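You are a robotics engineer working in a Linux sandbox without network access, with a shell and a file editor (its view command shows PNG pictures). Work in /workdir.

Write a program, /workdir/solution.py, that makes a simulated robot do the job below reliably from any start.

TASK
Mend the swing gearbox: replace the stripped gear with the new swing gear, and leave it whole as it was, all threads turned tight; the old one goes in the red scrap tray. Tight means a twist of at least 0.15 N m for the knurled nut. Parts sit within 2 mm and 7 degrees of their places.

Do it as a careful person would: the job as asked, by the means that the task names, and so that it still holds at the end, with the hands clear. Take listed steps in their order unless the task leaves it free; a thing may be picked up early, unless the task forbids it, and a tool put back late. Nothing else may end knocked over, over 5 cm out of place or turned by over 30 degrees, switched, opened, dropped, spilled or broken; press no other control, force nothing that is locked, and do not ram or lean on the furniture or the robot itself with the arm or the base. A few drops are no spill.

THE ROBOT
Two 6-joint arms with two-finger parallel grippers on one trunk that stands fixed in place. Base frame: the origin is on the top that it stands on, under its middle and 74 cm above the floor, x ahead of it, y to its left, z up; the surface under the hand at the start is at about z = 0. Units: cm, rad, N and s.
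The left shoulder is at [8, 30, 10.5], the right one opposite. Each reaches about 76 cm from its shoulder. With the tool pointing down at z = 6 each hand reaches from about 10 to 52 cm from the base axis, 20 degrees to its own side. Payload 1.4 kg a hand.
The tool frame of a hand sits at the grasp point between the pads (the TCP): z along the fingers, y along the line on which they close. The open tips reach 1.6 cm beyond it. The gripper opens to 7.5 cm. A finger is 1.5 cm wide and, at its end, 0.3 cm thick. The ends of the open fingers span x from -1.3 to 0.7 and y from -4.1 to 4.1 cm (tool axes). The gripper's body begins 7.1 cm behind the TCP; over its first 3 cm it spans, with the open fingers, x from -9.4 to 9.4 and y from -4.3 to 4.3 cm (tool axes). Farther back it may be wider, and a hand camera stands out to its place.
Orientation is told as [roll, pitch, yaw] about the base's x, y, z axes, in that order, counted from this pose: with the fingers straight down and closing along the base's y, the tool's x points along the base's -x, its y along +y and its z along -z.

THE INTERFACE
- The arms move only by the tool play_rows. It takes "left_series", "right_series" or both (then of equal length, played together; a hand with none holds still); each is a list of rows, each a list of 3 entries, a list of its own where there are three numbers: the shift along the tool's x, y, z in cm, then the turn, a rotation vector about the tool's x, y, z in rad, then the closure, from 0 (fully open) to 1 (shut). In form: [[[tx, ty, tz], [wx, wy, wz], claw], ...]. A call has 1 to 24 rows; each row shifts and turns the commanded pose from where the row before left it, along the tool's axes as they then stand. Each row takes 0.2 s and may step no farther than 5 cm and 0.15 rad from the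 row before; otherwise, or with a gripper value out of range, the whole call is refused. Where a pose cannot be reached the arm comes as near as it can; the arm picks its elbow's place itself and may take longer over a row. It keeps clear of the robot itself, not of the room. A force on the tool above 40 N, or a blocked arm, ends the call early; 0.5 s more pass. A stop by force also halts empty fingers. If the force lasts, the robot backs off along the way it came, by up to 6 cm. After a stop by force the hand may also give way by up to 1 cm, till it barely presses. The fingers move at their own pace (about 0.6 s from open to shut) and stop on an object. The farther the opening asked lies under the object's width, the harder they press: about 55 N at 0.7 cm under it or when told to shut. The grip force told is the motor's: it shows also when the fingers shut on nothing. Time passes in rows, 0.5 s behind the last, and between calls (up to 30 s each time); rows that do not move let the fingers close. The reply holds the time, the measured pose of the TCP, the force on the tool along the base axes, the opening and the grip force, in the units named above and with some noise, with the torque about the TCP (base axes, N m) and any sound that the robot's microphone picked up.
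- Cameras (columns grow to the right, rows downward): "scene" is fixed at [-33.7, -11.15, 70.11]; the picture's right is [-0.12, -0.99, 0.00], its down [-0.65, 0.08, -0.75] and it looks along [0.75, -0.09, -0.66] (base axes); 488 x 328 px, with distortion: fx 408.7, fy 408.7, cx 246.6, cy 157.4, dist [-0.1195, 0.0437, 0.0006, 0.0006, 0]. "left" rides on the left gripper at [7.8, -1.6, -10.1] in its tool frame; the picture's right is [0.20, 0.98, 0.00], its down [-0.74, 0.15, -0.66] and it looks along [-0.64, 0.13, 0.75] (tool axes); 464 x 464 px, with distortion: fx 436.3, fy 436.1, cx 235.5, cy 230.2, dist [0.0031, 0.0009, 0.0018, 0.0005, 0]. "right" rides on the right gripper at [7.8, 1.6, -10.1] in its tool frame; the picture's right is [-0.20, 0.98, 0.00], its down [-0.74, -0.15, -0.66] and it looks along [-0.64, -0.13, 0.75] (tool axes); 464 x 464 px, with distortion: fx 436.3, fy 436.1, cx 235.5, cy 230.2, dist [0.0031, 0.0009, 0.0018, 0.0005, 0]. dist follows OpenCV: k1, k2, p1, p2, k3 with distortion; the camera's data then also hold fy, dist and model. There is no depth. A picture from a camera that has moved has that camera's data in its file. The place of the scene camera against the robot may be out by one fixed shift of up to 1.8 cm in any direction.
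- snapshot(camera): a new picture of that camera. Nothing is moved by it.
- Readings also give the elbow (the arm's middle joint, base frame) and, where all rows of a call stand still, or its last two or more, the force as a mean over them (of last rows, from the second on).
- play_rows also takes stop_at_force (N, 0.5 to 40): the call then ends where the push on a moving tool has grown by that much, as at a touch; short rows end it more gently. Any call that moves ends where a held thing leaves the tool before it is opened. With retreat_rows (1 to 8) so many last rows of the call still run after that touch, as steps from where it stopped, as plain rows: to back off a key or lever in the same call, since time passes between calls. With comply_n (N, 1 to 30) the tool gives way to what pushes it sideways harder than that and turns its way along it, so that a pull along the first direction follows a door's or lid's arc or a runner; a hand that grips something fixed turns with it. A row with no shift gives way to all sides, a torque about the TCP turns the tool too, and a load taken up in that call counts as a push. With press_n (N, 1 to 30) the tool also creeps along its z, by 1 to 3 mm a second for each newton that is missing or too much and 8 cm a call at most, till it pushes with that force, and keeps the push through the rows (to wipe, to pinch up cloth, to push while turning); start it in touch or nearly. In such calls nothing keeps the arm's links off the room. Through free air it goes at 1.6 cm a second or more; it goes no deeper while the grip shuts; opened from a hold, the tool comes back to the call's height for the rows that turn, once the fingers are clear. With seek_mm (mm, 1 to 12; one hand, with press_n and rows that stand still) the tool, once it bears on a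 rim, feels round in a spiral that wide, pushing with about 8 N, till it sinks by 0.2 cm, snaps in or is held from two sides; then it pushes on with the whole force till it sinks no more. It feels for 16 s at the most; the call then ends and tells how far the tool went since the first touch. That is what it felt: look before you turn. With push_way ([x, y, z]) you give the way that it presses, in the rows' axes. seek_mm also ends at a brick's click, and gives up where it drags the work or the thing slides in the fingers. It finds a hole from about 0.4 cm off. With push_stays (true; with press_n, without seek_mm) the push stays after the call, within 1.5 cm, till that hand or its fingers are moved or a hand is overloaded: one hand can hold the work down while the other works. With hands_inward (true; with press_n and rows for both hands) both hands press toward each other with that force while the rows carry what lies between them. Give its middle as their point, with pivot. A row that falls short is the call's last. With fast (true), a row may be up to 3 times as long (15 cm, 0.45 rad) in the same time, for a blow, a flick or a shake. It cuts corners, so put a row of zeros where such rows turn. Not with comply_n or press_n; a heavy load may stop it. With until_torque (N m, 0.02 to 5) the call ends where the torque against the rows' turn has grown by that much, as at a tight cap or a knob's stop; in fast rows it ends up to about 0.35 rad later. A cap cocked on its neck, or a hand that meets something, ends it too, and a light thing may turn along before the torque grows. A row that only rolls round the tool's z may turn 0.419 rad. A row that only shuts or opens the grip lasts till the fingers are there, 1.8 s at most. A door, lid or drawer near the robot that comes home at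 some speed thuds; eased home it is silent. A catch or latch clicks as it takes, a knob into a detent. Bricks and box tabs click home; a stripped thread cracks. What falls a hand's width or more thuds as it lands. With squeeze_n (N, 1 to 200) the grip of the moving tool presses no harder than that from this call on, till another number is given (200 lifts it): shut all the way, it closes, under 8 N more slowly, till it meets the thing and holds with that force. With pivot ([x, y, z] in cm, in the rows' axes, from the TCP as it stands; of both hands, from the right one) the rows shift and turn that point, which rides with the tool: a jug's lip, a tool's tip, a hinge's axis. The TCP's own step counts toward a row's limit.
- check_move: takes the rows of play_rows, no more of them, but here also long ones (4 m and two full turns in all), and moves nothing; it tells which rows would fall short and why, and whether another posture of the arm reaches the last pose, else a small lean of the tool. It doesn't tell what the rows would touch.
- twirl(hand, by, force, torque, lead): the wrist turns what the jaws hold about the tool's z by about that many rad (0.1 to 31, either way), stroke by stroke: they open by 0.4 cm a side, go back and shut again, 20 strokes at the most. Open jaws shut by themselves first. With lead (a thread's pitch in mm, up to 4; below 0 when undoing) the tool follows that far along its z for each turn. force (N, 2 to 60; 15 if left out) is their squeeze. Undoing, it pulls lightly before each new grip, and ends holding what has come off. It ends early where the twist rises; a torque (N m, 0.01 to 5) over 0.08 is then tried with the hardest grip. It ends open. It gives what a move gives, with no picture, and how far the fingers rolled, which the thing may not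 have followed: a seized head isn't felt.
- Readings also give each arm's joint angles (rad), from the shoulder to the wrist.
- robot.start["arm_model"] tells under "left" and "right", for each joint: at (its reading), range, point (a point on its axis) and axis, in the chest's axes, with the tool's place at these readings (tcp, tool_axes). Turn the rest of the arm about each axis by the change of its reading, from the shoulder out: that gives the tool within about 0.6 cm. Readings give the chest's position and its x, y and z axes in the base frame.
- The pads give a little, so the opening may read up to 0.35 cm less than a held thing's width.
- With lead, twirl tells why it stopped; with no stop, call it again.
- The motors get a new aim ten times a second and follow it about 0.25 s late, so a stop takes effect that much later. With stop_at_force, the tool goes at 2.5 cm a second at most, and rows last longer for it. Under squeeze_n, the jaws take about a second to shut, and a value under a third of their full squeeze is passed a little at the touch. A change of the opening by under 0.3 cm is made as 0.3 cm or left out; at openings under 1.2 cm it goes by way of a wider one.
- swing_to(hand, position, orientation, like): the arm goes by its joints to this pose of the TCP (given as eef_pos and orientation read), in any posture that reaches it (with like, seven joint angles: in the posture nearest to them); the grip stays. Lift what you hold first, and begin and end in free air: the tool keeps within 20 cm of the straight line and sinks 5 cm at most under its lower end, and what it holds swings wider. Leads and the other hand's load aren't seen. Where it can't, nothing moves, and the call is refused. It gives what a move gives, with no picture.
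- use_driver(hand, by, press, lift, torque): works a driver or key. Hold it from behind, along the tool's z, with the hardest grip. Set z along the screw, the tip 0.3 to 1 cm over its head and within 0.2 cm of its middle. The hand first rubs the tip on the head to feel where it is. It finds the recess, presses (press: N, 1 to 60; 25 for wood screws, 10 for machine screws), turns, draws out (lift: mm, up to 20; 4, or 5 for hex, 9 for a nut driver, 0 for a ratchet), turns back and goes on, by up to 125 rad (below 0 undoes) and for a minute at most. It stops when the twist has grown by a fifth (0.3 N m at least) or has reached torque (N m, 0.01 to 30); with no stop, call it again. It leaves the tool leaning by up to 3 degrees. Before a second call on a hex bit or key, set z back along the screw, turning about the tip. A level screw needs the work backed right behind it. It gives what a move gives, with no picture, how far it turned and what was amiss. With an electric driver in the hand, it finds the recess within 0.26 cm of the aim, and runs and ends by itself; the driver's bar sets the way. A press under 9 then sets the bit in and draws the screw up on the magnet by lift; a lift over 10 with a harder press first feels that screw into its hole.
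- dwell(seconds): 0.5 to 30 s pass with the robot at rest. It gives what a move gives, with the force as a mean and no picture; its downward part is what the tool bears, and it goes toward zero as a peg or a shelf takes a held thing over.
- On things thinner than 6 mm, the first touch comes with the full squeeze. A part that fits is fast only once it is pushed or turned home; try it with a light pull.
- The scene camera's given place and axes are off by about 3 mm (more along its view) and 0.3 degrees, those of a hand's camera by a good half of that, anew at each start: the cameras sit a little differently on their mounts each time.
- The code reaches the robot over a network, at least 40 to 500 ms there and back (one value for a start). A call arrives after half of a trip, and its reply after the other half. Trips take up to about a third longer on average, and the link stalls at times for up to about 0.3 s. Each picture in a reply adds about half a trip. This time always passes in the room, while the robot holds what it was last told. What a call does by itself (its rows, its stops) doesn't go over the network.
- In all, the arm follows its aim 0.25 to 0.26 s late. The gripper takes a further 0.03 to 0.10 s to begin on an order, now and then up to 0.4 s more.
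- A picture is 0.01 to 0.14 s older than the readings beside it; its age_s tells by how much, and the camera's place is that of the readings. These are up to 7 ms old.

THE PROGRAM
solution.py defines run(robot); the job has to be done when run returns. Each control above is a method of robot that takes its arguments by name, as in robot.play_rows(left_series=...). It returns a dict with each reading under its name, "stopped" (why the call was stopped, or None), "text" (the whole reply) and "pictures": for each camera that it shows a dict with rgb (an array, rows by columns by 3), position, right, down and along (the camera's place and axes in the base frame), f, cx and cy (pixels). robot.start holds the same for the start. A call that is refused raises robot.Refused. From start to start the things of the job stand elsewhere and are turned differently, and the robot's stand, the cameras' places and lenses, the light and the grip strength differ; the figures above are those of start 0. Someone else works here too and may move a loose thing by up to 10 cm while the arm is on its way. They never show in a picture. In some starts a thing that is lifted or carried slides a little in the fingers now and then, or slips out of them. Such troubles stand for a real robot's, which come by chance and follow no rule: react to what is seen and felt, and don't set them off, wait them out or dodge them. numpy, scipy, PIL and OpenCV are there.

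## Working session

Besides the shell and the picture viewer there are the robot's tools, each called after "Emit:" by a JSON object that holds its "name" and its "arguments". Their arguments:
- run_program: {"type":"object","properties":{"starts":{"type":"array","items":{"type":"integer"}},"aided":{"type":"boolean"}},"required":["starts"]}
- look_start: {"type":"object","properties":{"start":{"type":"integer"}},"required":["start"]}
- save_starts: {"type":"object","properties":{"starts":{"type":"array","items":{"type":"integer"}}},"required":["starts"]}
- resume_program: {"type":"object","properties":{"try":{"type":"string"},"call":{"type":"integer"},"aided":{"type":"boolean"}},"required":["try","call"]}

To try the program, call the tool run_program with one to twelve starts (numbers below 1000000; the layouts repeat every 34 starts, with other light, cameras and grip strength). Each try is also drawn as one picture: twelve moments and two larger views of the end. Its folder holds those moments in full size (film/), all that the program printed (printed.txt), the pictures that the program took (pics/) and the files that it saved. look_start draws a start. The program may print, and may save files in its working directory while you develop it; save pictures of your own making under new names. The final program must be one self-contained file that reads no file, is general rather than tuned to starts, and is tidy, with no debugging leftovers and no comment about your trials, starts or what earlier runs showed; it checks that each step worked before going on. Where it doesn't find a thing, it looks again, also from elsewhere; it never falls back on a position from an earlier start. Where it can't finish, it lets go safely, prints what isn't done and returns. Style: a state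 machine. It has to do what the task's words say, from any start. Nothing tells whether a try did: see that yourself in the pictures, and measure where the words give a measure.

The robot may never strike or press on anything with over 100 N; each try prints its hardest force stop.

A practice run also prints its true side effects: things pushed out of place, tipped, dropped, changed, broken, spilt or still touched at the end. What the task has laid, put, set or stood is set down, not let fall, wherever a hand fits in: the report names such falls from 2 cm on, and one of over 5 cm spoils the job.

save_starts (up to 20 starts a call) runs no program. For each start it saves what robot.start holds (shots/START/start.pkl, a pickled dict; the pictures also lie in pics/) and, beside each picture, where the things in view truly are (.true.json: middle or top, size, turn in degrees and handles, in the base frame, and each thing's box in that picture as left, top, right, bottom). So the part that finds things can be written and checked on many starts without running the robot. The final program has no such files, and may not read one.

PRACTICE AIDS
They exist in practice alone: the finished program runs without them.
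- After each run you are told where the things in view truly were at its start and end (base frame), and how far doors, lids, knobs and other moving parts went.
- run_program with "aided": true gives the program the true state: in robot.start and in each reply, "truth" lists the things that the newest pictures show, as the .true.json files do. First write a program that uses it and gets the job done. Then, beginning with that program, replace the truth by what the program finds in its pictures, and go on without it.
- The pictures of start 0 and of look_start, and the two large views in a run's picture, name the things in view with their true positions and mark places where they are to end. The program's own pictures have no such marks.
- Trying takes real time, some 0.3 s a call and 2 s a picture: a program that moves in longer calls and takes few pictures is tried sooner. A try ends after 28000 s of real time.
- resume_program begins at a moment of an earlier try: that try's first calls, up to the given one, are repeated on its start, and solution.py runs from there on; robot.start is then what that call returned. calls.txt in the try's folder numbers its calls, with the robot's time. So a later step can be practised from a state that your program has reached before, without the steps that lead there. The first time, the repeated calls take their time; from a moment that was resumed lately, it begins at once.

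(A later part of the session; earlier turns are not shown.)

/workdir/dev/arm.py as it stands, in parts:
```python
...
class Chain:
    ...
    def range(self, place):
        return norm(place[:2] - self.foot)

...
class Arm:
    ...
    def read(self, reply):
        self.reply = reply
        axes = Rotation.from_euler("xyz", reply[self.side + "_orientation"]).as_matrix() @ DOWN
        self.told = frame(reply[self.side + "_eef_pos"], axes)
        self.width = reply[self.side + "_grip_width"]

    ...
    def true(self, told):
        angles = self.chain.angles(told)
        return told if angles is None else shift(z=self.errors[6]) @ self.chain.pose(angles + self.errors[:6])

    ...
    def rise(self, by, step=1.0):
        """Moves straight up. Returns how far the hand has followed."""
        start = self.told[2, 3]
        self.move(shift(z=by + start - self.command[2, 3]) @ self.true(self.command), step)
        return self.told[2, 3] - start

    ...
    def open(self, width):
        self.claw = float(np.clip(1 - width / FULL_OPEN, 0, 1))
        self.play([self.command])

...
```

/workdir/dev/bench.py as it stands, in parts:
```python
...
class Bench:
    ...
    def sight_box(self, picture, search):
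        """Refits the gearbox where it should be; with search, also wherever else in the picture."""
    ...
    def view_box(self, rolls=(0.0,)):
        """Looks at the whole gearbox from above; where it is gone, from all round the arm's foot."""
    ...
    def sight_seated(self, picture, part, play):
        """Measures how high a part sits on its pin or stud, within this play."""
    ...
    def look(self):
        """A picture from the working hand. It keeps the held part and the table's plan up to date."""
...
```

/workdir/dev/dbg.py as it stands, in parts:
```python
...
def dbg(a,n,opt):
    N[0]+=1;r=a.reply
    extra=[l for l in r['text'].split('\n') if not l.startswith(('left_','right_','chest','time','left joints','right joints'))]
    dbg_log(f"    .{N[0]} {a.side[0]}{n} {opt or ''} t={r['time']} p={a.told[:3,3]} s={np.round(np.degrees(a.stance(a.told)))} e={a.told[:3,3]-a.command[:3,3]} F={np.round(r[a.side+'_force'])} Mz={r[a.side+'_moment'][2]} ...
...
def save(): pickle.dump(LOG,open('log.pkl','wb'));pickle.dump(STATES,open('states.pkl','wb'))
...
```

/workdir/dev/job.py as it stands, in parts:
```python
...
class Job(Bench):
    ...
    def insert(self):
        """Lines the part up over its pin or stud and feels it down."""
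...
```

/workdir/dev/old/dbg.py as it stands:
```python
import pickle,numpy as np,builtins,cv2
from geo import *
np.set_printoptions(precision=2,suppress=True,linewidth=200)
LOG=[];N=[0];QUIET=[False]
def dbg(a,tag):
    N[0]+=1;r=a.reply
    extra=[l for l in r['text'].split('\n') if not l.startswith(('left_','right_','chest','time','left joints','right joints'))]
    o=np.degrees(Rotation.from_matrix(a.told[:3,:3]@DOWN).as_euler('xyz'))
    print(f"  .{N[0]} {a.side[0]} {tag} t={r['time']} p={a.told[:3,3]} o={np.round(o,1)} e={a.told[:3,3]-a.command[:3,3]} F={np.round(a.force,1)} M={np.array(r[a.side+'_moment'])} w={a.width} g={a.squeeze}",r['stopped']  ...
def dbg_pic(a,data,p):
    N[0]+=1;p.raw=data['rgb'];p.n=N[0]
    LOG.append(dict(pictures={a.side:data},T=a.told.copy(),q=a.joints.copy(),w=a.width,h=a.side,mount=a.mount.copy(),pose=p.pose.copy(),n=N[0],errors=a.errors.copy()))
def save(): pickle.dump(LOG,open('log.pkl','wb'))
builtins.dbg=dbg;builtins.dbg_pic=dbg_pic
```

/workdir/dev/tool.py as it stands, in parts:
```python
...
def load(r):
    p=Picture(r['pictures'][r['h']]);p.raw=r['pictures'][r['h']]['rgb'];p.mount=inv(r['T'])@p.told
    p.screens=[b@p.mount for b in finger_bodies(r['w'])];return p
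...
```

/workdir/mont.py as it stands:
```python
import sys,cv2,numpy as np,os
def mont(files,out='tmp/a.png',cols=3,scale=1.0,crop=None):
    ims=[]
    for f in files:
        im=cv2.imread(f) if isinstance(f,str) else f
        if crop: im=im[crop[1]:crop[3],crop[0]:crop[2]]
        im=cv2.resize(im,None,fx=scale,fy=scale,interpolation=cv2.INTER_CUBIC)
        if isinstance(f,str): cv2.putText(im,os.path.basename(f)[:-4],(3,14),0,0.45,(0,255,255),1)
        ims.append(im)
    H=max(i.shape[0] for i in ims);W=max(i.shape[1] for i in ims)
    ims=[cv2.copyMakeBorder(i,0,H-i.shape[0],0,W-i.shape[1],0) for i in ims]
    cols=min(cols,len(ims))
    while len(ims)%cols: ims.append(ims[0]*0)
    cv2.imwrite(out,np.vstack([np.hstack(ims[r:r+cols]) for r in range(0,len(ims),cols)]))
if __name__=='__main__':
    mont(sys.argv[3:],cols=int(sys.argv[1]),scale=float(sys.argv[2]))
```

```bash
cd /workdir && sed -n 156,169p runs/022_start68/log.txt | cut -c1-150; sed -n 177,192p runs/022_start71/log.txt | cut -c1-150; python3 dev/show.py 022_start68 133 139 147 && cp tmp/a.png tmp/b.png && python3 dev/show.py 022_start71 154 162 170 && python3 mont.py 1 1 tmp/b.png tmp/a.png
```

```text
    .130 r1  t=181.4 p=[ 32.03 -21.6    9.51] s=[118.  -2.  -1.] e=[-0.07 -0.15 -0.21] F=[ 0.  1. -1.] Mz=-0.01 w=2.2 g=21.1 
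== deliver first nut (call 130, t=181.4)
  #131 first nut hand 0.73 [-0.12 -0.09  2.15] [0.7 0.2] 12
== put_aside first nut (call 131, t=181.4)
spot [ 22. -21.   0.] [-0.25 -0.68  0.19]
    .132 r23  t=186.9 p=[ 21.08 -21.3    5.47] s=[-0. -2.  1.] e=[-0.07  0.04 -0.15] F=[-0.  0. -1.] Mz=0.0 w=2.2 g=21.0 
  #133 first nut hand 0.68 [-0.12 -0.07  2.16] [0.7 0.2] 12
    .134 r3  t=188.2 p=[ 21.16 -21.27   3.19] s=[-0. -2.  1.] e=[0.03 0.1  0.05] F=[-2. -1.  2.] Mz=0.03 w=2.2 g=20.9 
    .135 r2  t=189.2 p=[ 21.2  -21.3    3.16] s=[ 0. -2.  1.] e=[0.08 0.12 0.27] F=[-1. -0.  4.] Mz=0.03 w=2.2 g=21.4 
    .136 r2  t=190.1 p=[ 21.22 -21.26   3.12] s=[ 0. -1.  1.] e=[0.15 0.2  0.53] F=[0. 0. 6.] Mz=0.05 w=2.2 g=21.0 
    .137 r1  t=191.4 p=[ 21.34 -21.31   2.99] s=[ 0. -1.  0.] e=[0.27 0.15 0.4 ] F=[0. 0. 3.] Mz=0.05 w=3.11 g=0.7 
    .138 r3  t=192.6 p=[ 20.97 -21.47   4.45] s=[ 0. -3.  0.] e=[-0.13 -0.03 -0.18] F=[ 0. -1. -1.] Mz=0.03 w=3.09 g=0.0 
  #139 first nut table 0.41 [ 21.43 -21.07   0.99] [0. 0.] -163
TROUBLE the first nut does not stand where it was put
    .151 l1  t=233.8 p=[35.3  11.76  9.5 ] s=[118.  -3.  -3.] e=[-0.03  0.06 -0.48] F=[ 1. -1. -1.] Mz=-0.03 w=2.16 g=22.0 
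== deliver first nut (call 151, t=233.8)
  #152 first nut hand 0.69 [0.03 0.   2.12] [-2.4  0.6] 10
== put_aside first nut (call 152, t=233.8)
spot [29. 19.  0.] [0.08 2.41 0.65]
    .153 l22  t=239.6 p=[27.55 18.74  5.73] s=[ 4. -0. -2.] e=[ 0.04 -0.12  0.14] F=[0. 1. 0.] Mz=0.02 w=2.16 g=21.2 
  #154 first nut hand 0.46 [ 0.02 -0.01  2.12] [-2.4  0.6] 10
    .155 l3  t=241.6 p=[27.51 18.85  3.07] s=[ 4. -0. -2.] e=[ 0.01 -0.03 -0.01] F=[-3.  1. -1.] Mz=0.04 w=2.16 g=21.5 
    .156 l2  t=242.7 p=[27.56 18.78  2.81] s=[ 4. -0. -2.] e=[ 0.07 -0.11  0.03] F=[-0.  0.  0.] Mz=0.03 w=2.16 g=21.2 
    .157 l2  t=243.9 p=[27.64 18.78  2.62] s=[ 4.  0. -1.] e=[ 0.19 -0.17  0.14] F=[ 0. -0.  2.] Mz=0.01 w=2.16 g=21.6 
    .158 l2  t=245.0 p=[27.76 18.83  2.51] s=[ 4.  1. -1.] e=[ 0.39 -0.18  0.33] F=[ 0. -2.  5.] Mz=0.05 w=2.16 g=20.7 
    .159 l2  t=246.2 p=[27.78 18.78  2.42] s=[ 4.  1. -1.] e=[ 0.57 -0.26  0.54] F=[-0. -1.  6.] Mz=0.03 w=2.16 g=21.5 
    .160 l1  t=247.1 p=[27.55 18.58  2.52] s=[ 4.  1. -2.] e=[ 0.34 -0.46  0.64] F=[-0. -2.  4.] Mz=-0.12 w=3.15 g=0.0 
    .161 l3  t=248.4 p=[26.9  18.97  3.93] s=[ 5. -1. -2.] e=[-0.31 -0.07 -0.24] F=[-0.  1. -0.] Mz=-0.01 w=3.16 g=0.1 
  #162 first nut table 0.53 [29.14 18.99  0.36] [-0.  0.] 145
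TROUBLE the first nut does not stand where it was put
```

View /workdir/tmp/a.png

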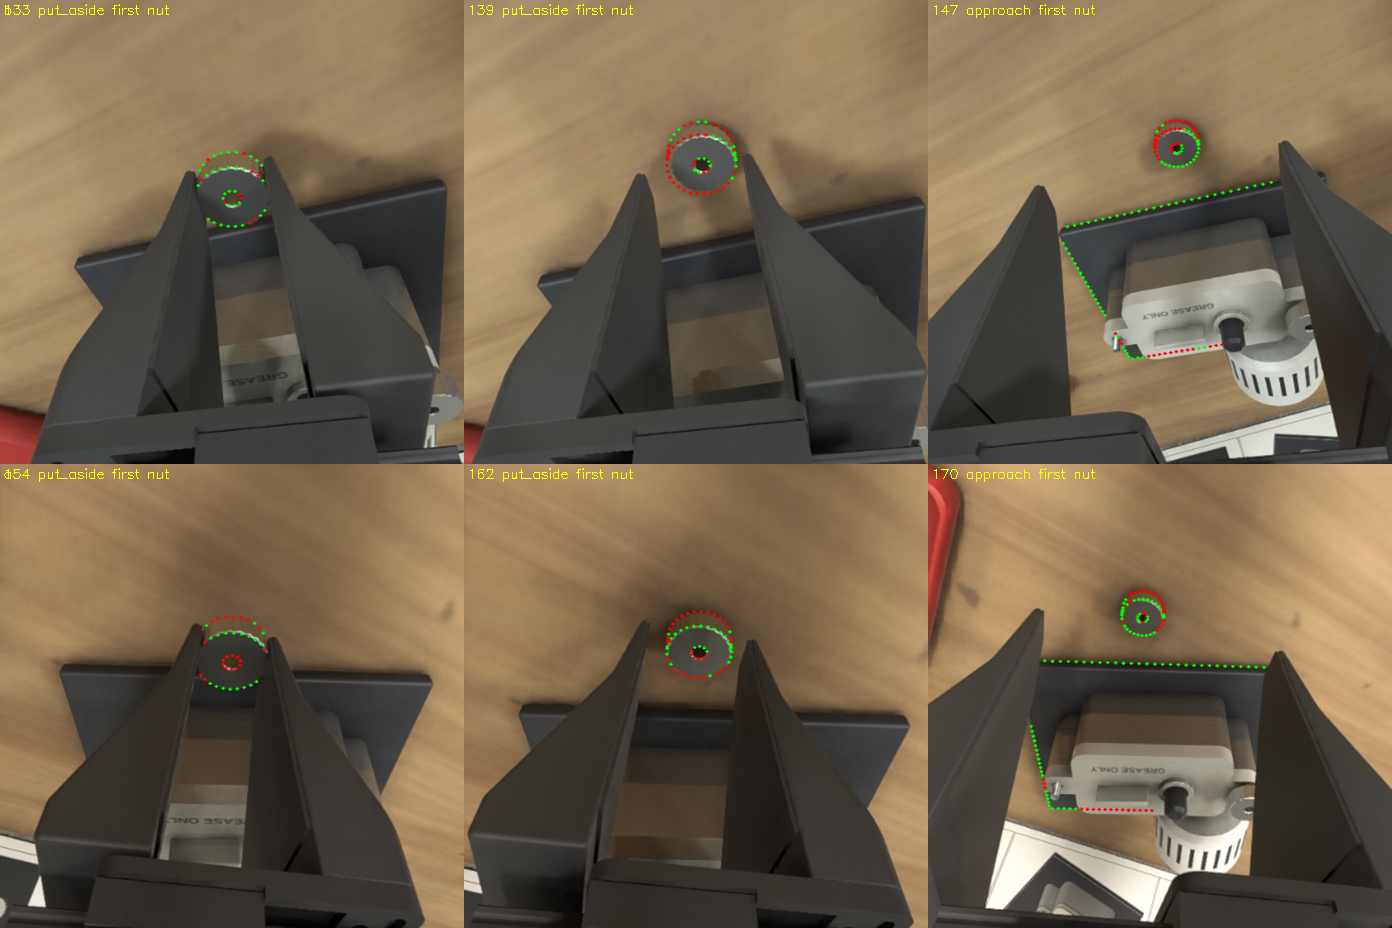

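```bash
cd /workdir && ls runs/022_start68/film runs/022_start68/pics | head -40; sed -n 130,140p runs/022_start68/calls.txt | cut -c1-100
```

```text
runs/022_start68/film:
00_0s.png
01_21s.png
02_36s.png
03_58s.png
04_89s.png
05_107s.png
06_133s.png
07_158s.png
08_201s.png
09_250s.png
10_297s.png
11_356s.png

runs/022_start68/pics:
000_left.json
000_left.png
000_right.json
000_right.png
000_scene.json
000_scene.png
004_scene.json
004_scene.png
007_right.json
007_right.png
009_right.json
009_right.png
012_right.json
012_right.png
014_right.json
014_right.png
017_right.json
017_right.png
019_right.json
019_right.png
022_right.json
022_right.png
024_right.json
024_right.png
026_right.json
130 180.7 s play_rows
131 181.4 s play_rows
132 181.5 s snapshot
133 186.9 s play_rows
134 187.0 s snapshot
135 188.2 s play_rows
136 189.2 s play_rows
137 190.1 s play_rows
138 191.4 s play_rows
139 192.6 s play_rows
140 192.6 s snapshot
```

View /workdir/runs/022_start68/film.png

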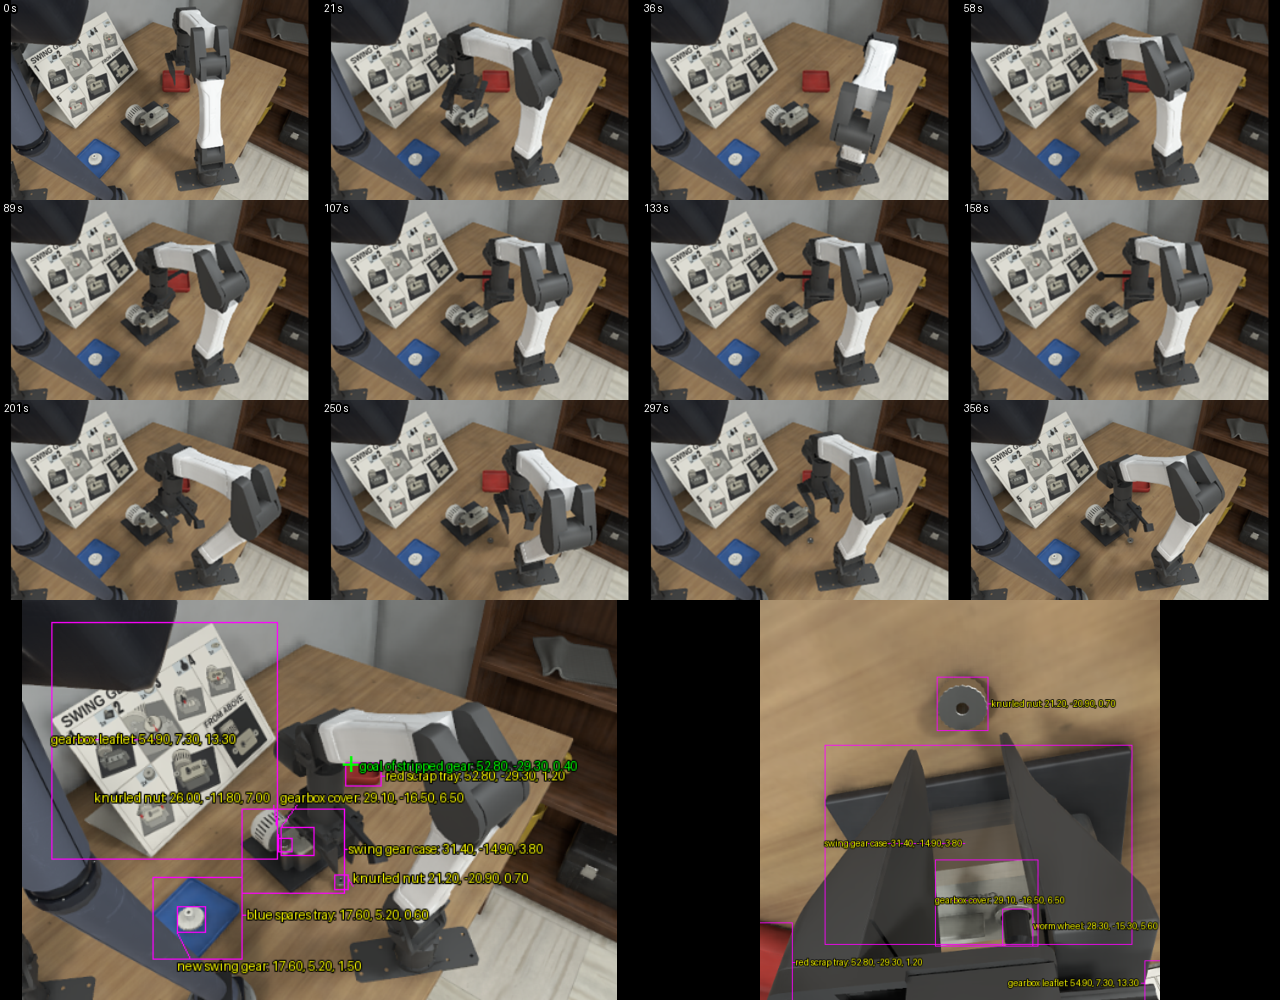

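```bash
cd /workdir && awk '/== scrap/{c=1} c' runs/022_start77/log.txt | grep -v "^    \." | cut -c1-130 | head -120
```

```text
== scrap stripped gear (call 358, t=555.5)
  #360 stripped gear hand 0.76 [-0.15 -0.03  2.33] [0.3 0.1] -40
tray 2 [ 47. -20.   0.] 0.59
  #362 stripped gear hand 0.73 [-0.15 -0.03  2.34] [0.2 0.1] -40
tray 2 [ 48. -18.   0.] 0.28
  #364 stripped gear hand 0.71 [-0.14 -0.03  2.33] [0.2 0.2] -47
scrap [  1  57 134   0   5]
== next_step stripped gear (call 377, t=580.1)
== approach new gear (call 377, t=580.1)
tray 3 [12. 14.  0.] 0.67
  #382 new gear table 0.91 [12.08 14.11  0.75] [-0.1 -0.3] -4
== grasp new gear (call 382, t=588.7)
  #385 new gear table 0.94 [12.08 14.06  0.94] [-0.1 -0.3] -4
  #390 new gear table 0.91 [12.   13.96  0.93] [-0.1 -0. ] -4
line_up [0.09 0.09 0.01] [-0.31 -0.29  0.15]
  #397 new gear table 0.86 [11.93 14.05  0.98] [ 0.  -0.3] -4
line_up [ 0.05 -0.08 -0.07] [ 0.09  0.24 -0.53]
  #404 new gear table 0.86 [11.84 14.03  0.95] [-0.1 -0.1] -4
line_up [ 0.09 -0.04 -0.1 ] [-0.31 -0.18  0.14]
  #408 new gear table 0.86 [11.83 14.08  0.98] [-0.  -0.1] -4
line_up [-0.01 -0.04 -0.05] [ 0.32  0.12 -0.34]
== lift new gear (call 409, t=618.5)
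== deliver new gear (call 410, t=620.3)
  #411 new gear hand 0.88 [ 0.   -0.01  2.65] [-0.3  0.3] -135
== insert new gear (call 411, t=620.3)
  #413 new gear hand 0.74 [-0.01 -0.01  2.67] [-0.3  0.3] -135
  #413 box 0.90 d=[0.17 0.08 0.01] [-0.1 -0.  -0.2] z=-0.01 tilt=0.1 
  #421 new gear hand 0.87 [-0.   -0.01  2.65] [-0.2  0.3] -135
  #421 box 0.89 d=[-0.13 -0.07  0.01] [0.  0.  0.2] z=-0.00 tilt=0.1 
line_up [ 0.13 -0.1  -0.03] [-0.04  0.2  -0.19]
  #428 new gear hand 0.87 [-0.   -0.01  2.65] [-0.2  0.2] -135
  #428 box 0.90 d=[ 0.05  0.03 -0.01] [-0.   0.  -0.1] z=-0.01 tilt=0.0 
line_up [-0.04  0.04  0.  ] [ 0.03 -0.2   0.13]
  #435 new gear hand 0.87 [-0.   -0.01  2.66] [-0.2  0.3] -135
  #435 box 0.90 d=[-0.02 -0.02  0.  ] [ 0.  -0.1 -0. ] z=-0.00 tilt=0.1 
line_up [ 0.06 -0.01  0.03] [-0.17  0.05  0.02]
  #440 new gear hand 0.86 [-0.   -0.01  2.66] [-0.2  0.2] -135
  #440 box 0.89 d=[-0.   -0.01  0.02] [0.  0.  0.1] z=0.01 tilt=0.0 
line_up [ 0.01  0.01 -0.03] [ 0.08 -0.11 -0.  ]
  #451 new gear hand 0.91 [-0.01 -0.02  2.66] [-0.2  0.2] -135
  #451 box 0.87 d=[ 0.   -0.02 -0.03] [-0.  0. -0.] z=-0.02 tilt=0.0 
line_up [0.02 0.03 0.02] [-0.02 -0.17 -0.1 ]
proud 0.09 [1.58 0.02 3.09]
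== check_seat new gear (call 461, t=674.5)
  #463 box 0.82 d=[ 0.18  0.06 -0.01] [-0.1 -0.2 -0.1] z=-0.01 tilt=0.2 
  #464 box 0.83 d=[ 0. -0.  0.] [-0. -0.  0.] z=-0.00 tilt=0.1 
  #464 new gear place 0.91 [ 1.6  -0.    2.98] [ 0. -0.] -0
== next_step new gear (call 464, t=676.3)
== approach worm wheel (call 464, t=676.3)
  #467 worm wheel table 0.70 [34.05 -5.13 -0.14] [0.1 0. ] -83
== grasp worm wheel (call 467, t=681.2)
  #470 worm wheel table 0.01 [34.03 -5.17 -0.16] [-0. -0.] -86
TROUBLE the worm wheel is not where it was
== recover worm wheel (call 470, t=685.9)
  #475 box 0.82 d=[-0.12 -0.05  0.02] [0.1 0.1 0.2] z=0.01 tilt=0.1 
== approach worm wheel (call 475, t=692.4)
  #478 worm wheel table 0.73 [ 34.55 -12.98  -0.16] [0.1 0.1] -83
== grasp worm wheel (call 478, t=696.4)
  #481 worm wheel table 0.66 [ 34.49 -12.88  -0.18] [0.  0.1] -83
  #484 worm wheel table 0.71 [ 34.43 -12.78  -0.18] [0.  0.2] -83
line_up [-0.04 -0.11 -0.01] [-0.01 -0.07 -0.12]
  #493 worm wheel table 0.75 [ 34.41 -12.76  -0.15] [0.1 0.3] -83
line_up [ 0.02 -0.01 -0.05] [-0.01 -0.13  0.08]
== lift worm wheel (call 494, t=716.1)
== deliver worm wheel (call 495, t=717.7)
  #496 worm wheel hand 0.68 [-0.04 -0.01  5.19] [-0.  -0.1] -60
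== insert worm wheel (call 496, t=717.7)
  #498 worm wheel hand 0.48 [-0.04 -0.02  5.2 ] [-0. -0.] -60
  #498 box 0.88 d=[ 0.02 -0.02  0.02] [0.1 0.  0. ] z=0.02 tilt=0.1 
  #506 worm wheel hand 0.51 [-0.04 -0.02  5.19] [-0. -0.] -60
  #506 box 0.85 d=[-0.06  0.02  0.01] [-0.   0.2 -0.1] z=0.02 tilt=0.1 
line_up [ 0.04 -0.07  0.01] [-0.04  0.1  -0.06]
  #509 worm wheel hand 0.53 [-0.04 -0.02  5.19] [-0. -0.] -60
  #509 box 0.85 d=[-0.03 -0.02  0.  ] [0.  0.  0.1] z=0.02 tilt=0.1 
line_up [ 0.03 -0.05  0.01] [-0.05  0.08 -0.15]
  #516 worm wheel hand 0.45 [-0.04 -0.02  5.2 ] [ 0. -0.] -60
  #516 box 0.84 d=[ 0.12  0.04 -0.02] [-0.  -0.  -0.2] z=-0.00 tilt=0.1 
line_up [-0.09 -0.02  0.03] [-0.05  0.06 -0.04]
  #523 worm wheel hand 0.45 [-0.05 -0.02  5.2 ] [ 0. -0.] -60
  #523 box 0.84 d=[-0.03 -0.    0.01] [-0. -0.  0.] z=0.00 tilt=0.0 
line_up [ 0.02 -0.01 -0.12] [ 0.08 -0.31  0.02]
  #527 worm wheel hand 0.45 [-0.04 -0.02  5.19] [-0. -0.] -60
  #527 box 0.83 d=[-0.07 -0.04 -0.01] [0.1 0.  0.1] z=-0.00 tilt=0.1 
line_up [ 0.07 -0.03 -0.01] [ 0.1  -0.22 -0.38]
  #531 worm wheel hand 0.47 [-0.04 -0.02  5.2 ] [-0. -0.] -60
  #531 box 0.83 d=[-0.02 -0.    0.01] [-0.   0.   0.1] z=0.01 tilt=0.0 
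line_up [-0.01 -0.01 -0.04] [-0.21  0.08  0.23]
proud -0.04 [-1.39  0.05  2.96]
== check_seat worm wheel (call 541, t=766.9)
  #543 box 0.82 d=[ 0.17  0.04 -0.07] [-0.1 -0.2 -0.1] z=-0.04 tilt=0.1 
  #544 box 0.83 d=[ 0. -0.  0.] [-0. -0. -0.] z=-0.02 tilt=0.1 
  #544 worm wheel place 0.46 [-1.41 -0.01  2.98] [-0. -0.] 0
== next_step worm wheel (call 544, t=768.6)
== approach cover (call 544, t=768.6)
  #547 cover table 0.87 [ 33.   -24.17  -0.33] [0.  0.3] -133
== grasp cover (call 547, t=773.5)
  #550 cover table 0.96 [ 32.99 -23.95  -0.26] [-0.   0.4] -133
  #555 cover table 0.92 [ 33.   -23.93  -0.24] [0.1 0.3] -133
line_up [-0.06 -0.03 -0.11] [-0.05 -0.12 -0.37]
  #560 cover table 0.88 [ 32.98 -23.89  -0.24] [0.1 0.4] -133
line_up [ 0.02  0.01 -0.03] [-0.34  0.28 -0.31]
== lift cover (call 561, t=791.4)
== deliver cover (call 562, t=793.2)
  #563 cover hand 0.99 [-1.78 -0.02  2.61] [-0.8 -0. ] -0
== insert cover (call 563, t=793.2)
  #565 cover hand 0.93 [-1.78 -0.02  2.61] [-0.8 -0. ] 0
  #565 box 0.90 d=[-0.15  0.02  0.05] [ 0.1  0.1 -0.1] z=0.02 tilt=0.1 
  #573 cover hand 0.96 [-1.78 -0.02  2.61] [-0.8 -0. ] 0
  #573 box 0.90 d=[0.01 0.06 0.03] [0.2 0.1 0. ] z=0.02 tilt=0.2 
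line_up [-0.04  0.03  0.06] [-0.06 -0.01 -0.22]
  #580 cover hand 0.96 [-1.78 -0.02  2.61] [-0.8  0. ] 0
  #580 box 0.90 d=[ 0.03  0.02 -0.03] [-0.1  0.  -0.1] z=-0.01 tilt=0.1 
line_up [-0.03  0.01 -0.  ] [-0.   -0.07  0.15]
  #592 cover hand 0.98 [-1.78 -0.02  2.6 ] [-0.8  0. ] 0
  #592 box 0.90 d=[ 0.01 -0.01  0.01] [-0.  0. -0.] z=-0.00 tilt=0.1 
line_up [0.02 0.01 0.02] [-0.08 -0.04 -0.01]
proud -0.00 [-0.02  0.03  5.4 ]
== check_seat cover (call 603, t=837.9)
  #605 box 0.85 d=[ 0.13 -0.05 -0.05] [-0.1 -0.2  0. ] z=-0.03 tilt=0.1 
  #606 box 0.86 d=[ 0. -0.  0.] [-0. -0.  0.] z=-0.02 tilt=0.1 
```

```bash
cd /workdir && awk '/== insert second nut/{c=1} c' runs/022_start77/log.txt | cut -c1-250 | head -52; awk '/== insert cover/{c=1} c' runs/022_start80/log.txt | cut -c1-150 | head -24
```

```text
== insert second nut (call 624, t=863.4)
    .625 r16  t=867.9 p=[16.57 -1.41 12.52] s=[11.  2.  1.] e=[-0.03  0.03  0.19] F=[ 1.  1. -0.] Mz=-0.04 w=2.12 g=22.0 
  #626 second nut hand 0.75 [ 0.05 -0.01  2.01] [-0.2  0.1] 75
  #626 box 0.76 d=[-0.23 -0.01  0.08] [0.1 0.3 0.5] z=0.04 tilt=0.2 
    .627 r2  t=869.7 p=[16.57 -1.24 10.51] s=[12.  2.  1.] e=[0.1  0.05 0.23] F=[-0.  1.  2.] Mz=-0.04 w=2.12 g=22.3 
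    .628 r1  t=870.7 p=[16.5  -1.28  9.94] s=[11.  2.  1.] e=[0.03 0.01 0.06] F=[0. 0. 1.] Mz=-0.03 w=2.12 g=22.5 
    .629 r1  t=871.7 p=[16.52 -1.29  9.88] s=[11.  2.  1.] e=[0.07 0.01 0.05] F=[ 0. -0.  1.] Mz=-0.05 w=2.12 g=22.1 
    .630 r1  t=872.7 p=[16.45 -1.38  9.77] s=[12.  2.  2.] e=[ 0.03 -0.09 -0.07] F=[ 0. -0. -0.] Mz=0.02 w=2.12 g=22.3 
    .631 r1  t=873.7 p=[16.41 -1.26  9.77] s=[12.  2.  1.] e=[-0.02 -0.04 -0.16] F=[-1.  1.  0.] Mz=0.01 w=2.12 g=22.3 
    .632 r1  t=874.6 p=[16.41 -1.26  9.77] s=[12.  2.  1.] e=[-0.08 -0.01 -0.25] F=[ 1.  0. -1.] Mz=-0.01 w=2.12 g=22.6 
    .633 r1  t=875.6 p=[16.46 -1.28  9.79] s=[11.  2.  1.] e=[-0.08 -0.01 -0.2 ] F=[-0.  1. -1.] Mz=-0.03 w=2.12 g=22.4 
  #634 second nut hand 0.73 [ 0.03 -0.    2.02] [-0.2  0.1] 75
  #634 box 0.77 d=[ 0.06  0.01 -0.01] [ 0.2  0.2 -0.1] z=0.02 tilt=0.4 
line_up [-0.06  0.12 -0.11] [ 0.09 -0.55  0.02]
    .635 r1  t=877.3 p=[16.42 -1.22 10.05] s=[11.  3.  1.] e=[-0.16  0.15  0.07] F=[2. 4. 0.] Mz=-0.01 w=2.12 g=22.6 
    .636 r1  t=878.3 p=[16.5  -1.41  9.93] s=[12.  3.  1.] e=[-0.16  0.1   0.07] F=[ 0.  1. -1.] Mz=-0.01 w=2.12 g=21.6 
    .637 r1  t=879.3 p=[16.47 -1.45  9.93] s=[11.  2.  1.] e=[-0.21  0.04  0.09] F=[ 1. -0. -0.] Mz=0.04 w=2.12 g=22.4 
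    .638 r1  t=880.2 p=[16.54 -1.39 10.02] s=[11.  3.  1.] e=[-0.17  0.06  0.2 ] F=[-1.  1. -0.] Mz=0.0 w=2.12 g=21.8 
    .639 r1  t=881.2 p=[16.57 -1.32  9.99] s=[12.  3.  2.] e=[-0.13  0.13  0.27] F=[-1.  0. -0.] Mz=0.03 w=2.12 g=22.5 
    .640 r1  t=882.2 p=[16.5  -1.36  9.93] s=[12.  3.  1.] e=[-0.16  0.15  0.21] F=[0. 2. 1.] Mz=0.02 w=2.12 g=22.5 
  #641 second nut hand 0.75 [ 0.03 -0.    2.02] [-0.2  0.1] 75
  #641 box 0.77 d=[-0.04  0.03 -0.02] [0.1 0.1 0. ] z=-0.00 tilt=0.4 
line_up [-0.02  0.01  0.03] [-0.02  0.07  0.07]
    .642 r2  t=884.0 p=[16.55 -1.34  9.66] s=[12.  2.  1.] e=[-0.12  0.17  0.18] F=[-1.  0. -0.] Mz=-0.01 w=2.12 g=22.5 
    .643 r2  t=885.1 p=[16.5  -1.44  9.41] s=[12.  2.  1.] e=[-0.15  0.07  0.24] F=[0. 0. 2.] Mz=0.01 w=2.12 g=22.1 
    .644 r2  t=886.4 p=[16.54 -1.44  9.4 ] s=[12.  2.  1.] e=[-0.12  0.02  0.53] F=[-1.  1.  3.] Mz=-0.03 w=2.12 g=22.3 
proud 0.35 [-5.52 -0.01  7.1 ]
    .645 r24  t=892.0 p=[16.52 -1.45  9.39] s=[12.  2.  1.] e=[-0.14  0.01  0.52] F=[ 0. -2.  0.] Mz=0.04 w=2.12 g=21.6 
    .646 r2  t=893.1 p=[16.55 -1.44  9.37] s=[12.  2.  1.] e=[-0.09  0.02  0.66] F=[ 0. -0.  4.] Mz=0.02 w=2.12 g=22.0 
    .647 r2  t=894.3 p=[16.52 -1.42  9.36] s=[12.  2.  1.] e=[-0.1  -0.01  0.95] F=[-0.  0.  7.] Mz=-0.01 w=2.12 g=21.7 
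proud 0.32 [-5.54 -0.02  7.07]
    .648 r24  t=899.8 p=[16.57 -1.43  9.33] s=[12.  3.  1.] e=[-0.05 -0.02  0.92] F=[-1. -2.  5.] Mz=-0.01 w=2.12 g=21.5 
    .649 r2  t=901.0 p=[16.53 -1.41  9.32] s=[12.  3.  1.] e=[-0.04  0.01  0.67] F=[-1.  0.  7.] Mz=0.0 w=2.12 g=22.8 
    .650 r2  t=902.2 p=[16.57 -1.42  9.3 ] s=[12.  3.  1.] e=[ 0.   -0.04  0.95] F=[-2. -1. 11.] Mz=-0.03 w=2.12 g=22.4 
proud 0.25 [-5.52  0.03  7.  ]
    .651 r24  t=907.8 p=[16.57 -1.43  9.31] s=[12.  3.  1.] e=[ 0.   -0.05  0.96] F=[-1. -0. 10.] Mz=0.01 w=2.12 g=22.1 
    .652 r2  t=909.0 p=[16.58 -1.43  9.29] s=[11.  3.  1.] e=[ 0.06 -0.03  0.66] F=[-2. -1. 11.] Mz=0.0 w=2.12 g=22.3 
    .653 r2  t=910.1 p=[16.54 -1.42  9.28] s=[11.  3.  1.] e=[ 0.06 -0.07  0.95] F=[ 0.  2. 14.] Mz=0.02 w=2.12 g=22.2 
proud 0.23 [-5.55  0.01  6.98]
    .654 r24  t=915.7 p=[16.53 -1.42  9.25] s=[12.  4.  1.] e=[ 0.05 -0.07  0.92] F=[-0. -0. 12.] Mz=0.0 w=2.12 g=22.6 
    .655 r2  t=916.9 p=[16.54 -1.41  9.23] s=[12.  3.  1.] e=[ 0.01 -0.    0.66] F=[ 0. -1. 14.] Mz=0.0 w=2.12 g=21.8 
    .656 r2  t=918.0 p=[16.53 -1.41  9.21] s=[12.  3.  1.] e=[ 0.01 -0.04  0.94] F=[-1. -0. 15.] Mz=0.0 w=2.12 g=22.3 
proud 0.16 [-5.55  0.03  6.91]
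    .657 r18 {'fast': False} t=922.6 p=[16.13 -0.84  9.17] s=[-119.    2.    2.] e=[-0.5   0.5   0.65] F=[ 1. -2. 14.] Mz=0.03 w=2.12 g=22.9 
    .658 r1  t=924.4 p=[16.12 -0.97  9.28] s=[-118.    2.    2.] e=[-0.51  0.37  0.76] F=[ 0. -1.  0.] Mz=-0.01 w=3.12 g=0.0  right hand out of reach, approached as far as the arm can: row 1 (row 1: the arm can't take that pose from this posture; sho
TROUBLE the right arm was stopped: out of reach
== recover second nut (call 658, t=924.4)
    .659 r1  t=925.4 p=[16.12 -0.97  9.28] s=[-118.    2.    2.] e=[0. 0. 0.] F=[0. 0. 1.] Mz=0.0 w=3.12 g=0.1 
    .660 r1  t=926.4 p=[16.12 -0.97  9.28] s=[-118.    2.    2.] e=[0. 0. 0.] F=[-0. -1.  0.] Mz=0.0 w=3.12 g=0.1 
    .661 r4  t=927.9 p=[16.5  -1.01  9.83] s=[-118.    2.    2.] e=[ 0.4  -0.01 -2.69] F=[ 0.  0. -0.] Mz=-0.02 w=3.12 g=0.0 
TROUBLE the right hand is held up
== recover second nut (call 661, t=927.9)
== insert cover (call 545, t=634.3)
    .546 r14  t=637.9 p=[ 30.27 -13.17  12.85] s=[-52.   3.  -0.] e=[0.08 0.11 0.04] F=[ 0. -1.  0.] Mz=0.04 w=0.29 g=52.2 
  #547 cover hand 0.94 [ 1.24 -0.02  2.65] [-0.  -0.1] 180
find_box 0.34 [ 30.6 -10.4   1.5]
TROUBLE the gearbox is not where it was
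== recover cover (call 547, t=637.9)
    .548 r1  t=639.9 p=[ 30.36 -13.02  12.78] s=[-52.   4.  -0.] e=[ 0.09  0.15 -0.07] F=[1. 0. 1.] Mz=0.02 w=0.29 g=53.0 
    .549 r1  t=640.7 p=[ 30.34 -13.17  13.18] s=[-52.   4.  -0.] e=[ 0.07  0.   -0.1 ] F=[-2. -1. -3.] Mz=0.02 w=0.29 g=52.7 
    .550 r10  t=643.3 p=[ 23.54 -15.75  14.74] s=[5. 3. 0.] e=[ 0.17 -0.   -0.06] F=[-0.  1. -2.] Mz=-0.06 w=0.29 g=53.2 
  #551 cover hand 0.94 [ 1.24 -0.02  2.65] [0.1 0. ] 180
  #551 box 0.88 d=[-0.04 -0.02 -0.04] [-0.  0. -0.] z=-0.02 tilt=0.1 
== deliver cover (call 551, t=643.3)
  #552 cover hand 0.94 [ 1.24 -0.02  2.65] [0.1 0. ] 180
== insert cover (call 552, t=643.3)
    .553 r10  t=646.3 p=[ 30.1  -13.18  12.86] s=[-52.   3.  -0.] e=[-0.06  0.11  0.06] F=[-0. -0.  0.] Mz=0.0 w=0.29 g=52.2 
  #554 cover hand 0.95 [ 1.24 -0.02  2.65] [-0.  -0.1] 180
find_box 0.33 [ 30.51 -10.54   1.75]
TROUBLE the gearbox is not where it was
== recover cover (call 554, t=646.3)
    .555 r1  t=648.3 p=[ 30.12 -13.04  12.86] s=[-52.   3.  -0.] e=[0.02 0.14 0.  ] F=[-0. -0. -1.] Mz=0.01 w=0.29 g=52.8 
    .556 r1  t=649.1 p=[ 30.11 -13.12  13.43] s=[-52.   3.  -0.] e=[0.01 0.06 0.07] F=[ 0.  0. -1.] Mz=-0.04 w=0.29 g=52.7 
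    .557 r10  t=651.7 p=[ 23.51 -15.76  14.77] s=[6. 3. 0.] e=[ 0.16 -0.01 -0.02] F=[ 0.  0. -0.] Mz=-0.04 w=0.29 g=53.6 
  #558 cover hand 0.95 [ 1.24 -0.02  2.65] [0.1 0. ] 180
  #558 box 0.87 d=[ 0.04 -0.   -0.02] [-0.  -0.1 -0. ] z=-0.03 tilt=0.0 
```

```bash
cd /workdir && awk '/== insert second nut/{c=1} c' runs/022_start77/log.txt | sed -n '45p;50,62p' | cut -c1-420; python3 dev/show.py 022_start80 547 551 && cp tmp/a.png tmp/b.png && python3 dev/show.py 022_start77 592 641 && python3 mont.py 1 1 tmp/b.png tmp/a.png
```

```text
    .658 r1  t=924.4 p=[16.12 -0.97  9.28] s=[-118.    2.    2.] e=[-0.51  0.37  0.76] F=[ 0. -1.  0.] Mz=-0.01 w=3.12 g=0.0  right hand out of reach, approached as far as the arm can: row 1 (row 1: the arm can't take that pose from this posture; short by 0.0 cm and 0.052 rad)
    .661 r4  t=927.9 p=[16.5  -1.01  9.83] s=[-118.    2.    2.] e=[ 0.4  -0.01 -2.69] F=[ 0.  0. -0.] Mz=-0.02 w=3.12 g=0.0 
TROUBLE the right hand is held up
== recover second nut (call 661, t=927.9)
    .662 r6  t=929.9 p=[16.86 -0.8   8.03] s=[-117.    3.    2.] e=[ 0.36  0.21 -1.8 ] F=[-0. -1.  5.] Mz=0.01 w=3.12 g=0.0 
    .663 r1  t=931.0 p=[16.88 -0.82  8.04] s=[-117.    3.    2.] e=[ 0.38  0.19 -1.79] F=[-0. -0.  4.] Mz=0.02 w=3.12 g=0.4 
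    .664 r2  t=932.1 p=[16.79 -1.11  8.84] s=[-117.    2.    3.] e=[ 0.3  -0.08 -2.7 ] F=[-0.  0. -1.] Mz=-0.01 w=3.12 g=0.1 
TROUBLE the right hand is held up
== recover second nut (call 664, t=932.1)
    .665 r6  t=934.1 p=[16.96 -0.86  8.05] s=[-117.    4.    4.] e=[ 0.17  0.25 -0.79] F=[ 1. -1. 11.] Mz=0.02 w=3.13 g=0.6 
    .666 r1  t=935.1 p=[16.96 -0.86  8.05] s=[-117.    4.    4.] e=[ 0.17  0.25 -0.79] F=[ 1.  0. 10.] Mz=0.0 w=3.13 g=0.5 
    .667 r3  t=936.4 p=[17.06 -1.24  9.07] s=[-117.    3.    3.] e=[ 0.28 -0.1  -2.48] F=[-2. -2. -1.] Mz=0.0 w=3.12 g=0.0 
TROUBLE the right hand is held up
== recover second nut (call 667, t=936.4)
```

View /workdir/tmp/a.png

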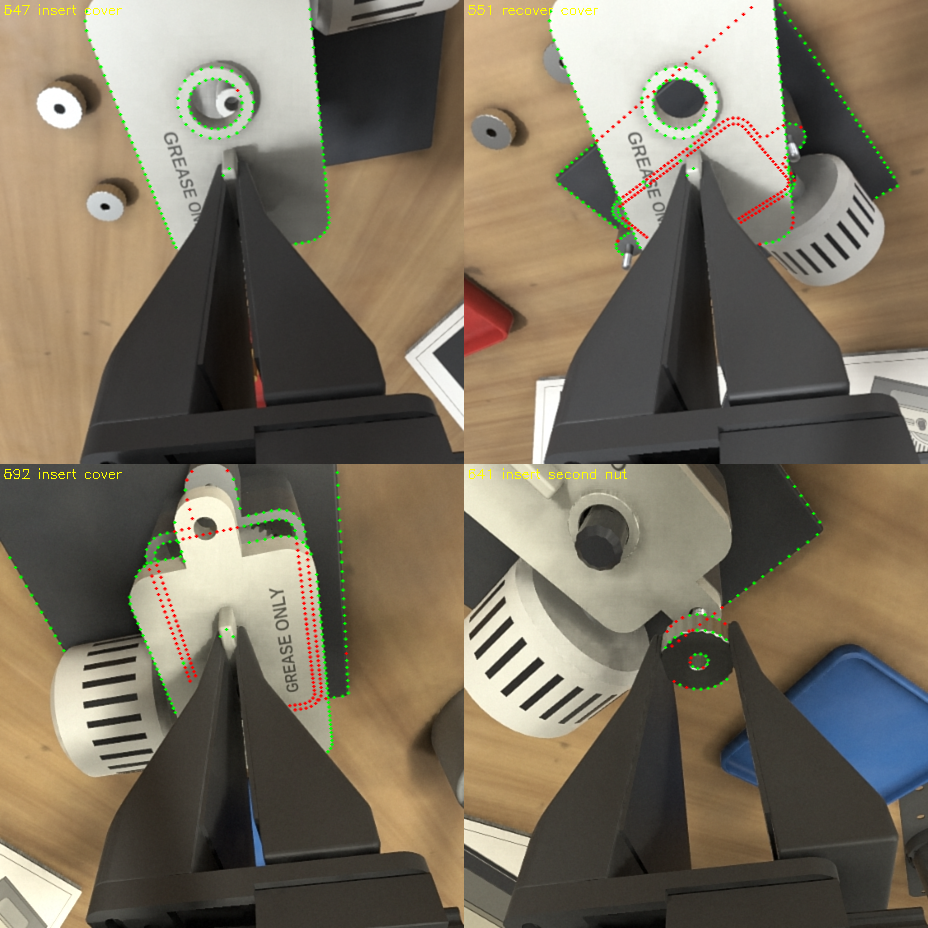

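```bash
cd /workdir && cat >> dev/dbg.py <<'EOF'
def restore(robot,run,call=None,name=None,nth=0):
    """a Job as it was at the last state begun at or before dbg call number `call`"""
    import job,glob
    d=glob.glob(f'/workdir/runs/{run}*')[0];S=pickle.load(open(d+'/states.pkl','rb'))
    n,nm,blob=[s for s in S if s[0]<=call][-1] if name is None else [s for s in S if s[1]==name and (call is None or s[0]==call)][nth]
    snap=pickle.loads(blob);now=robot.start
    robot_start=pickle.load(open('/workdir/shots/0/start.pkl','rb'))
    class R: start=robot_start
    j=job.Job(R);j.robot=robot;j.__dict__.update(snap['rest'])
    for p,(at,pose) in zip(j.parts,snap['parts']): p.at,p.pose=at,pose
    j.steps=j.steps[len(j.steps)-snap['steps']:]
    for a,s in zip(j.arms,snap['arms']):
        a.__dict__.update(s);a.robot=robot
        if now is not None: a.read(now)
        if a.side==snap['side']: j.arm=a
    N[0]=n
    return j,getattr(j,nm.split()[0])
EOF
cat > solution.py <<'EOF'
import sys;sys.path.insert(0,'/workdir/dev')
import dbg,job
from bench import *
def run(robot):
    try:
        j,st=dbg.restore(robot,'022_start77',658)
        a=j.arm;nut=j.part;a.command=a.told;a.claw=1-3.1/7.5
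        for k in range(8):
            if a.told[2,3]>11.5: break
            a.command=a.told;a.rise(1.0)
        a.command=a.told
        p=j.look();j.sight_box(p,True);j.sight_seated(p,nut,0.5)
        j.view_box((0,0.9));p=j.look();j.sight_box(p,True);j.sight_seated(p,nut,0.5)
    finally: dbg.save()
EOF
sed -n 657,661p runs/022_start77/calls.txt
```

```text
657 918.0 s play_rows
658 922.6 s play_rows
659 924.4 s play_rows
660 925.4 s play_rows
661 926.4 s play_rows
```

Emit:
{"name": "resume_program", "arguments": {"try": "runs/022_start77", "call": 659}}

```text
start 77: the program ran to its end; ended at 940 s after 11 calls; force stops 0; side effects: none; picture: runs/023_start77/film.png
truly, at the start (base frame, cm): swing gear case middle [21.6, -6.1, 3.8], turned -68.0 degrees; new swing gear middle [12.5, 14.1, 1.5], turned -55.0 degrees; gearbox cover middle [19.0, -7.2, 6.5], turned -68.0 degrees; knurled nut middle [17.0, -2.0, 7.0], turned -68.0 degrees; scrap top [48.4, -19.0, 0.4], turned -67.0 degrees; red scrap tray middle [48.4, -19.0, 1.2], turned -67.0 degrees; gearbox leaflet middle [49.2, 18.1, 13.3], turned -53.0 degrees; blue spares tray middle [12.5, 14.1, 0.6], turned -55.0 degrees
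truly, at the end (base frame, cm): swing gear case middle [21.6, -6.1, 3.8], turned -68.0 degrees; gearbox cover middle [19.1, -7.2, 6.5], turned -68.0 degrees; knurled nut middle [3.3, 8.5, 1.1], turned -7.0 degrees; blue spares tray middle [12.5, 14.1, 0.6], turned -55.0 degrees; gearbox leaflet middle [49.2, 18.1, 13.3], turned -53.0 degrees
```

```bash
cd /workdir && python3 -c "
import json;d=json.load(open('shots/0/pics/000_scene.true.json'));print(json.dumps(d)[:900])"; cat runs/023_start77/log.txt | cut -c1-150; python3 dev/show.py 023_start77 0 -p -k 2
```

```text
{"time_s": 0.0, "things": [{"name": "swing gear case", "centre": [31.4, -14.9, 3.8], "size": [17.0, 15.0, 7.6], "yaw": -57.0, "tilt": 0, "foot_top_z": [0.0, 7.6], "box": [185, 165, 282, 238]}, {"name": "new swing gear", "centre": [17.6, 5.2, 1.5], "size": [4.4, 4.4, 2.2], "yaw": -41.0, "tilt": 0, "foot_top_z": [0.4, 2.6], "box": [131, 246, 154, 266]}, {"name": "worm wheel", "centre": [28.3, -15.3, 5.6], "size": [3.4, 3.4, 5.2], "yaw": -57.0, "tilt": 0, "foot_top_z": [3.0, 8.2], "box": [232, 183, 239, 192]}, {"name": "gearbox cover", "centre": [29.1, -16.5, 6.5], "size": [12.8, 5.6, 2.1], "yaw": -57.0, "tilt": 0, "foot_top_z": [5.4, 7.5], "box": [217, 173, 264, 207]}, {"name": "knurled nut", "centre": [26.0, -11.8, 7.0], "size": [2.3, 2.2, 1.4], "yaw": -57.0, "tilt": 0, "foot_top_z": [6.3, 7.7], "box": [214, 191, 226, 202]}, {"name": "knurled nut", "centre": [32.1, -21.2, 7.0], "size": [2
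    .659 r2  t=925.7 p=[16.45 -0.91  7.96] s=[-118.    3.    3.] e=[ 0.35  0.04 -2.3 ] F=[-1. -1. -1.] Mz=-0.01 w=3.12 g=0.0 
    .660 r2  t=926.9 p=[16.5  -1.03  8.73] s=[-118.    2.    3.] e=[ 0.06 -0.11 -0.23] F=[-1. -1. -0.] Mz=0.02 w=3.12 g=0.0 
    .661 r2  t=928.0 p=[16.47 -0.99  9.67] s=[-118.    2.    3.] e=[-0.02  0.05 -0.06] F=[-0. -0. -1.] Mz=-0.03 w=3.12 g=0.1 
    .662 r2  t=929.2 p=[16.51 -1.02 10.62] s=[-118.    2.    3.] e=[ 0.05 -0.02 -0.05] F=[-0. -0. -1.] Mz=0.01 w=3.12 g=0.0 
    .663 r2  t=930.4 p=[16.44 -1.02 11.58] s=[-118.    2.    3.] e=[-0.06  0.01 -0.04] F=[-0. -0. -1.] Mz=0.01 w=3.12 g=0.1 
  #664 box 0.74 d=[ 0.02 -0.15  0.01] [-0.6 -0.4  0.1] z=0.01 tilt=0.3 
  #664 second nut place 0.13 [-5.6   0.    6.51] [-0.  0.] -0
    .665 r20  t=935.8 p=[ 17.39 -11.83  14.43] s=[-1.  2.  1.] e=[0.2  0.09 0.2 ] F=[ 0.  1. -0.] Mz=0.01 w=3.12 g=0.1 
  #666 box 0.83 d=[ 0.14  0.06 -0.06] [ 0. -0. -0.] z=-0.03 tilt=0.2 
    .667 r11  t=939.4 p=[ 23.81 -12.83  14.4 ] s=[65.  2.  1.] e=[-0.01 -0.01  0.21] F=[-0. -0. -1.] Mz=0.0 w=3.12 g=0.0 
  #668 box 0.84 d=[ 0.05  0.12 -0.05] [-0.3 -0.2 -0.4] z=-0.05 tilt=0.5 
  #669 box 0.84 d=[ 0. -0. -0.] [-0.  -0.1 -0. ] z=-0.03 tilt=0.5 
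  #669 second nut place 0.00 [-5.6   0.    6.75] [0. 0.] -0
```

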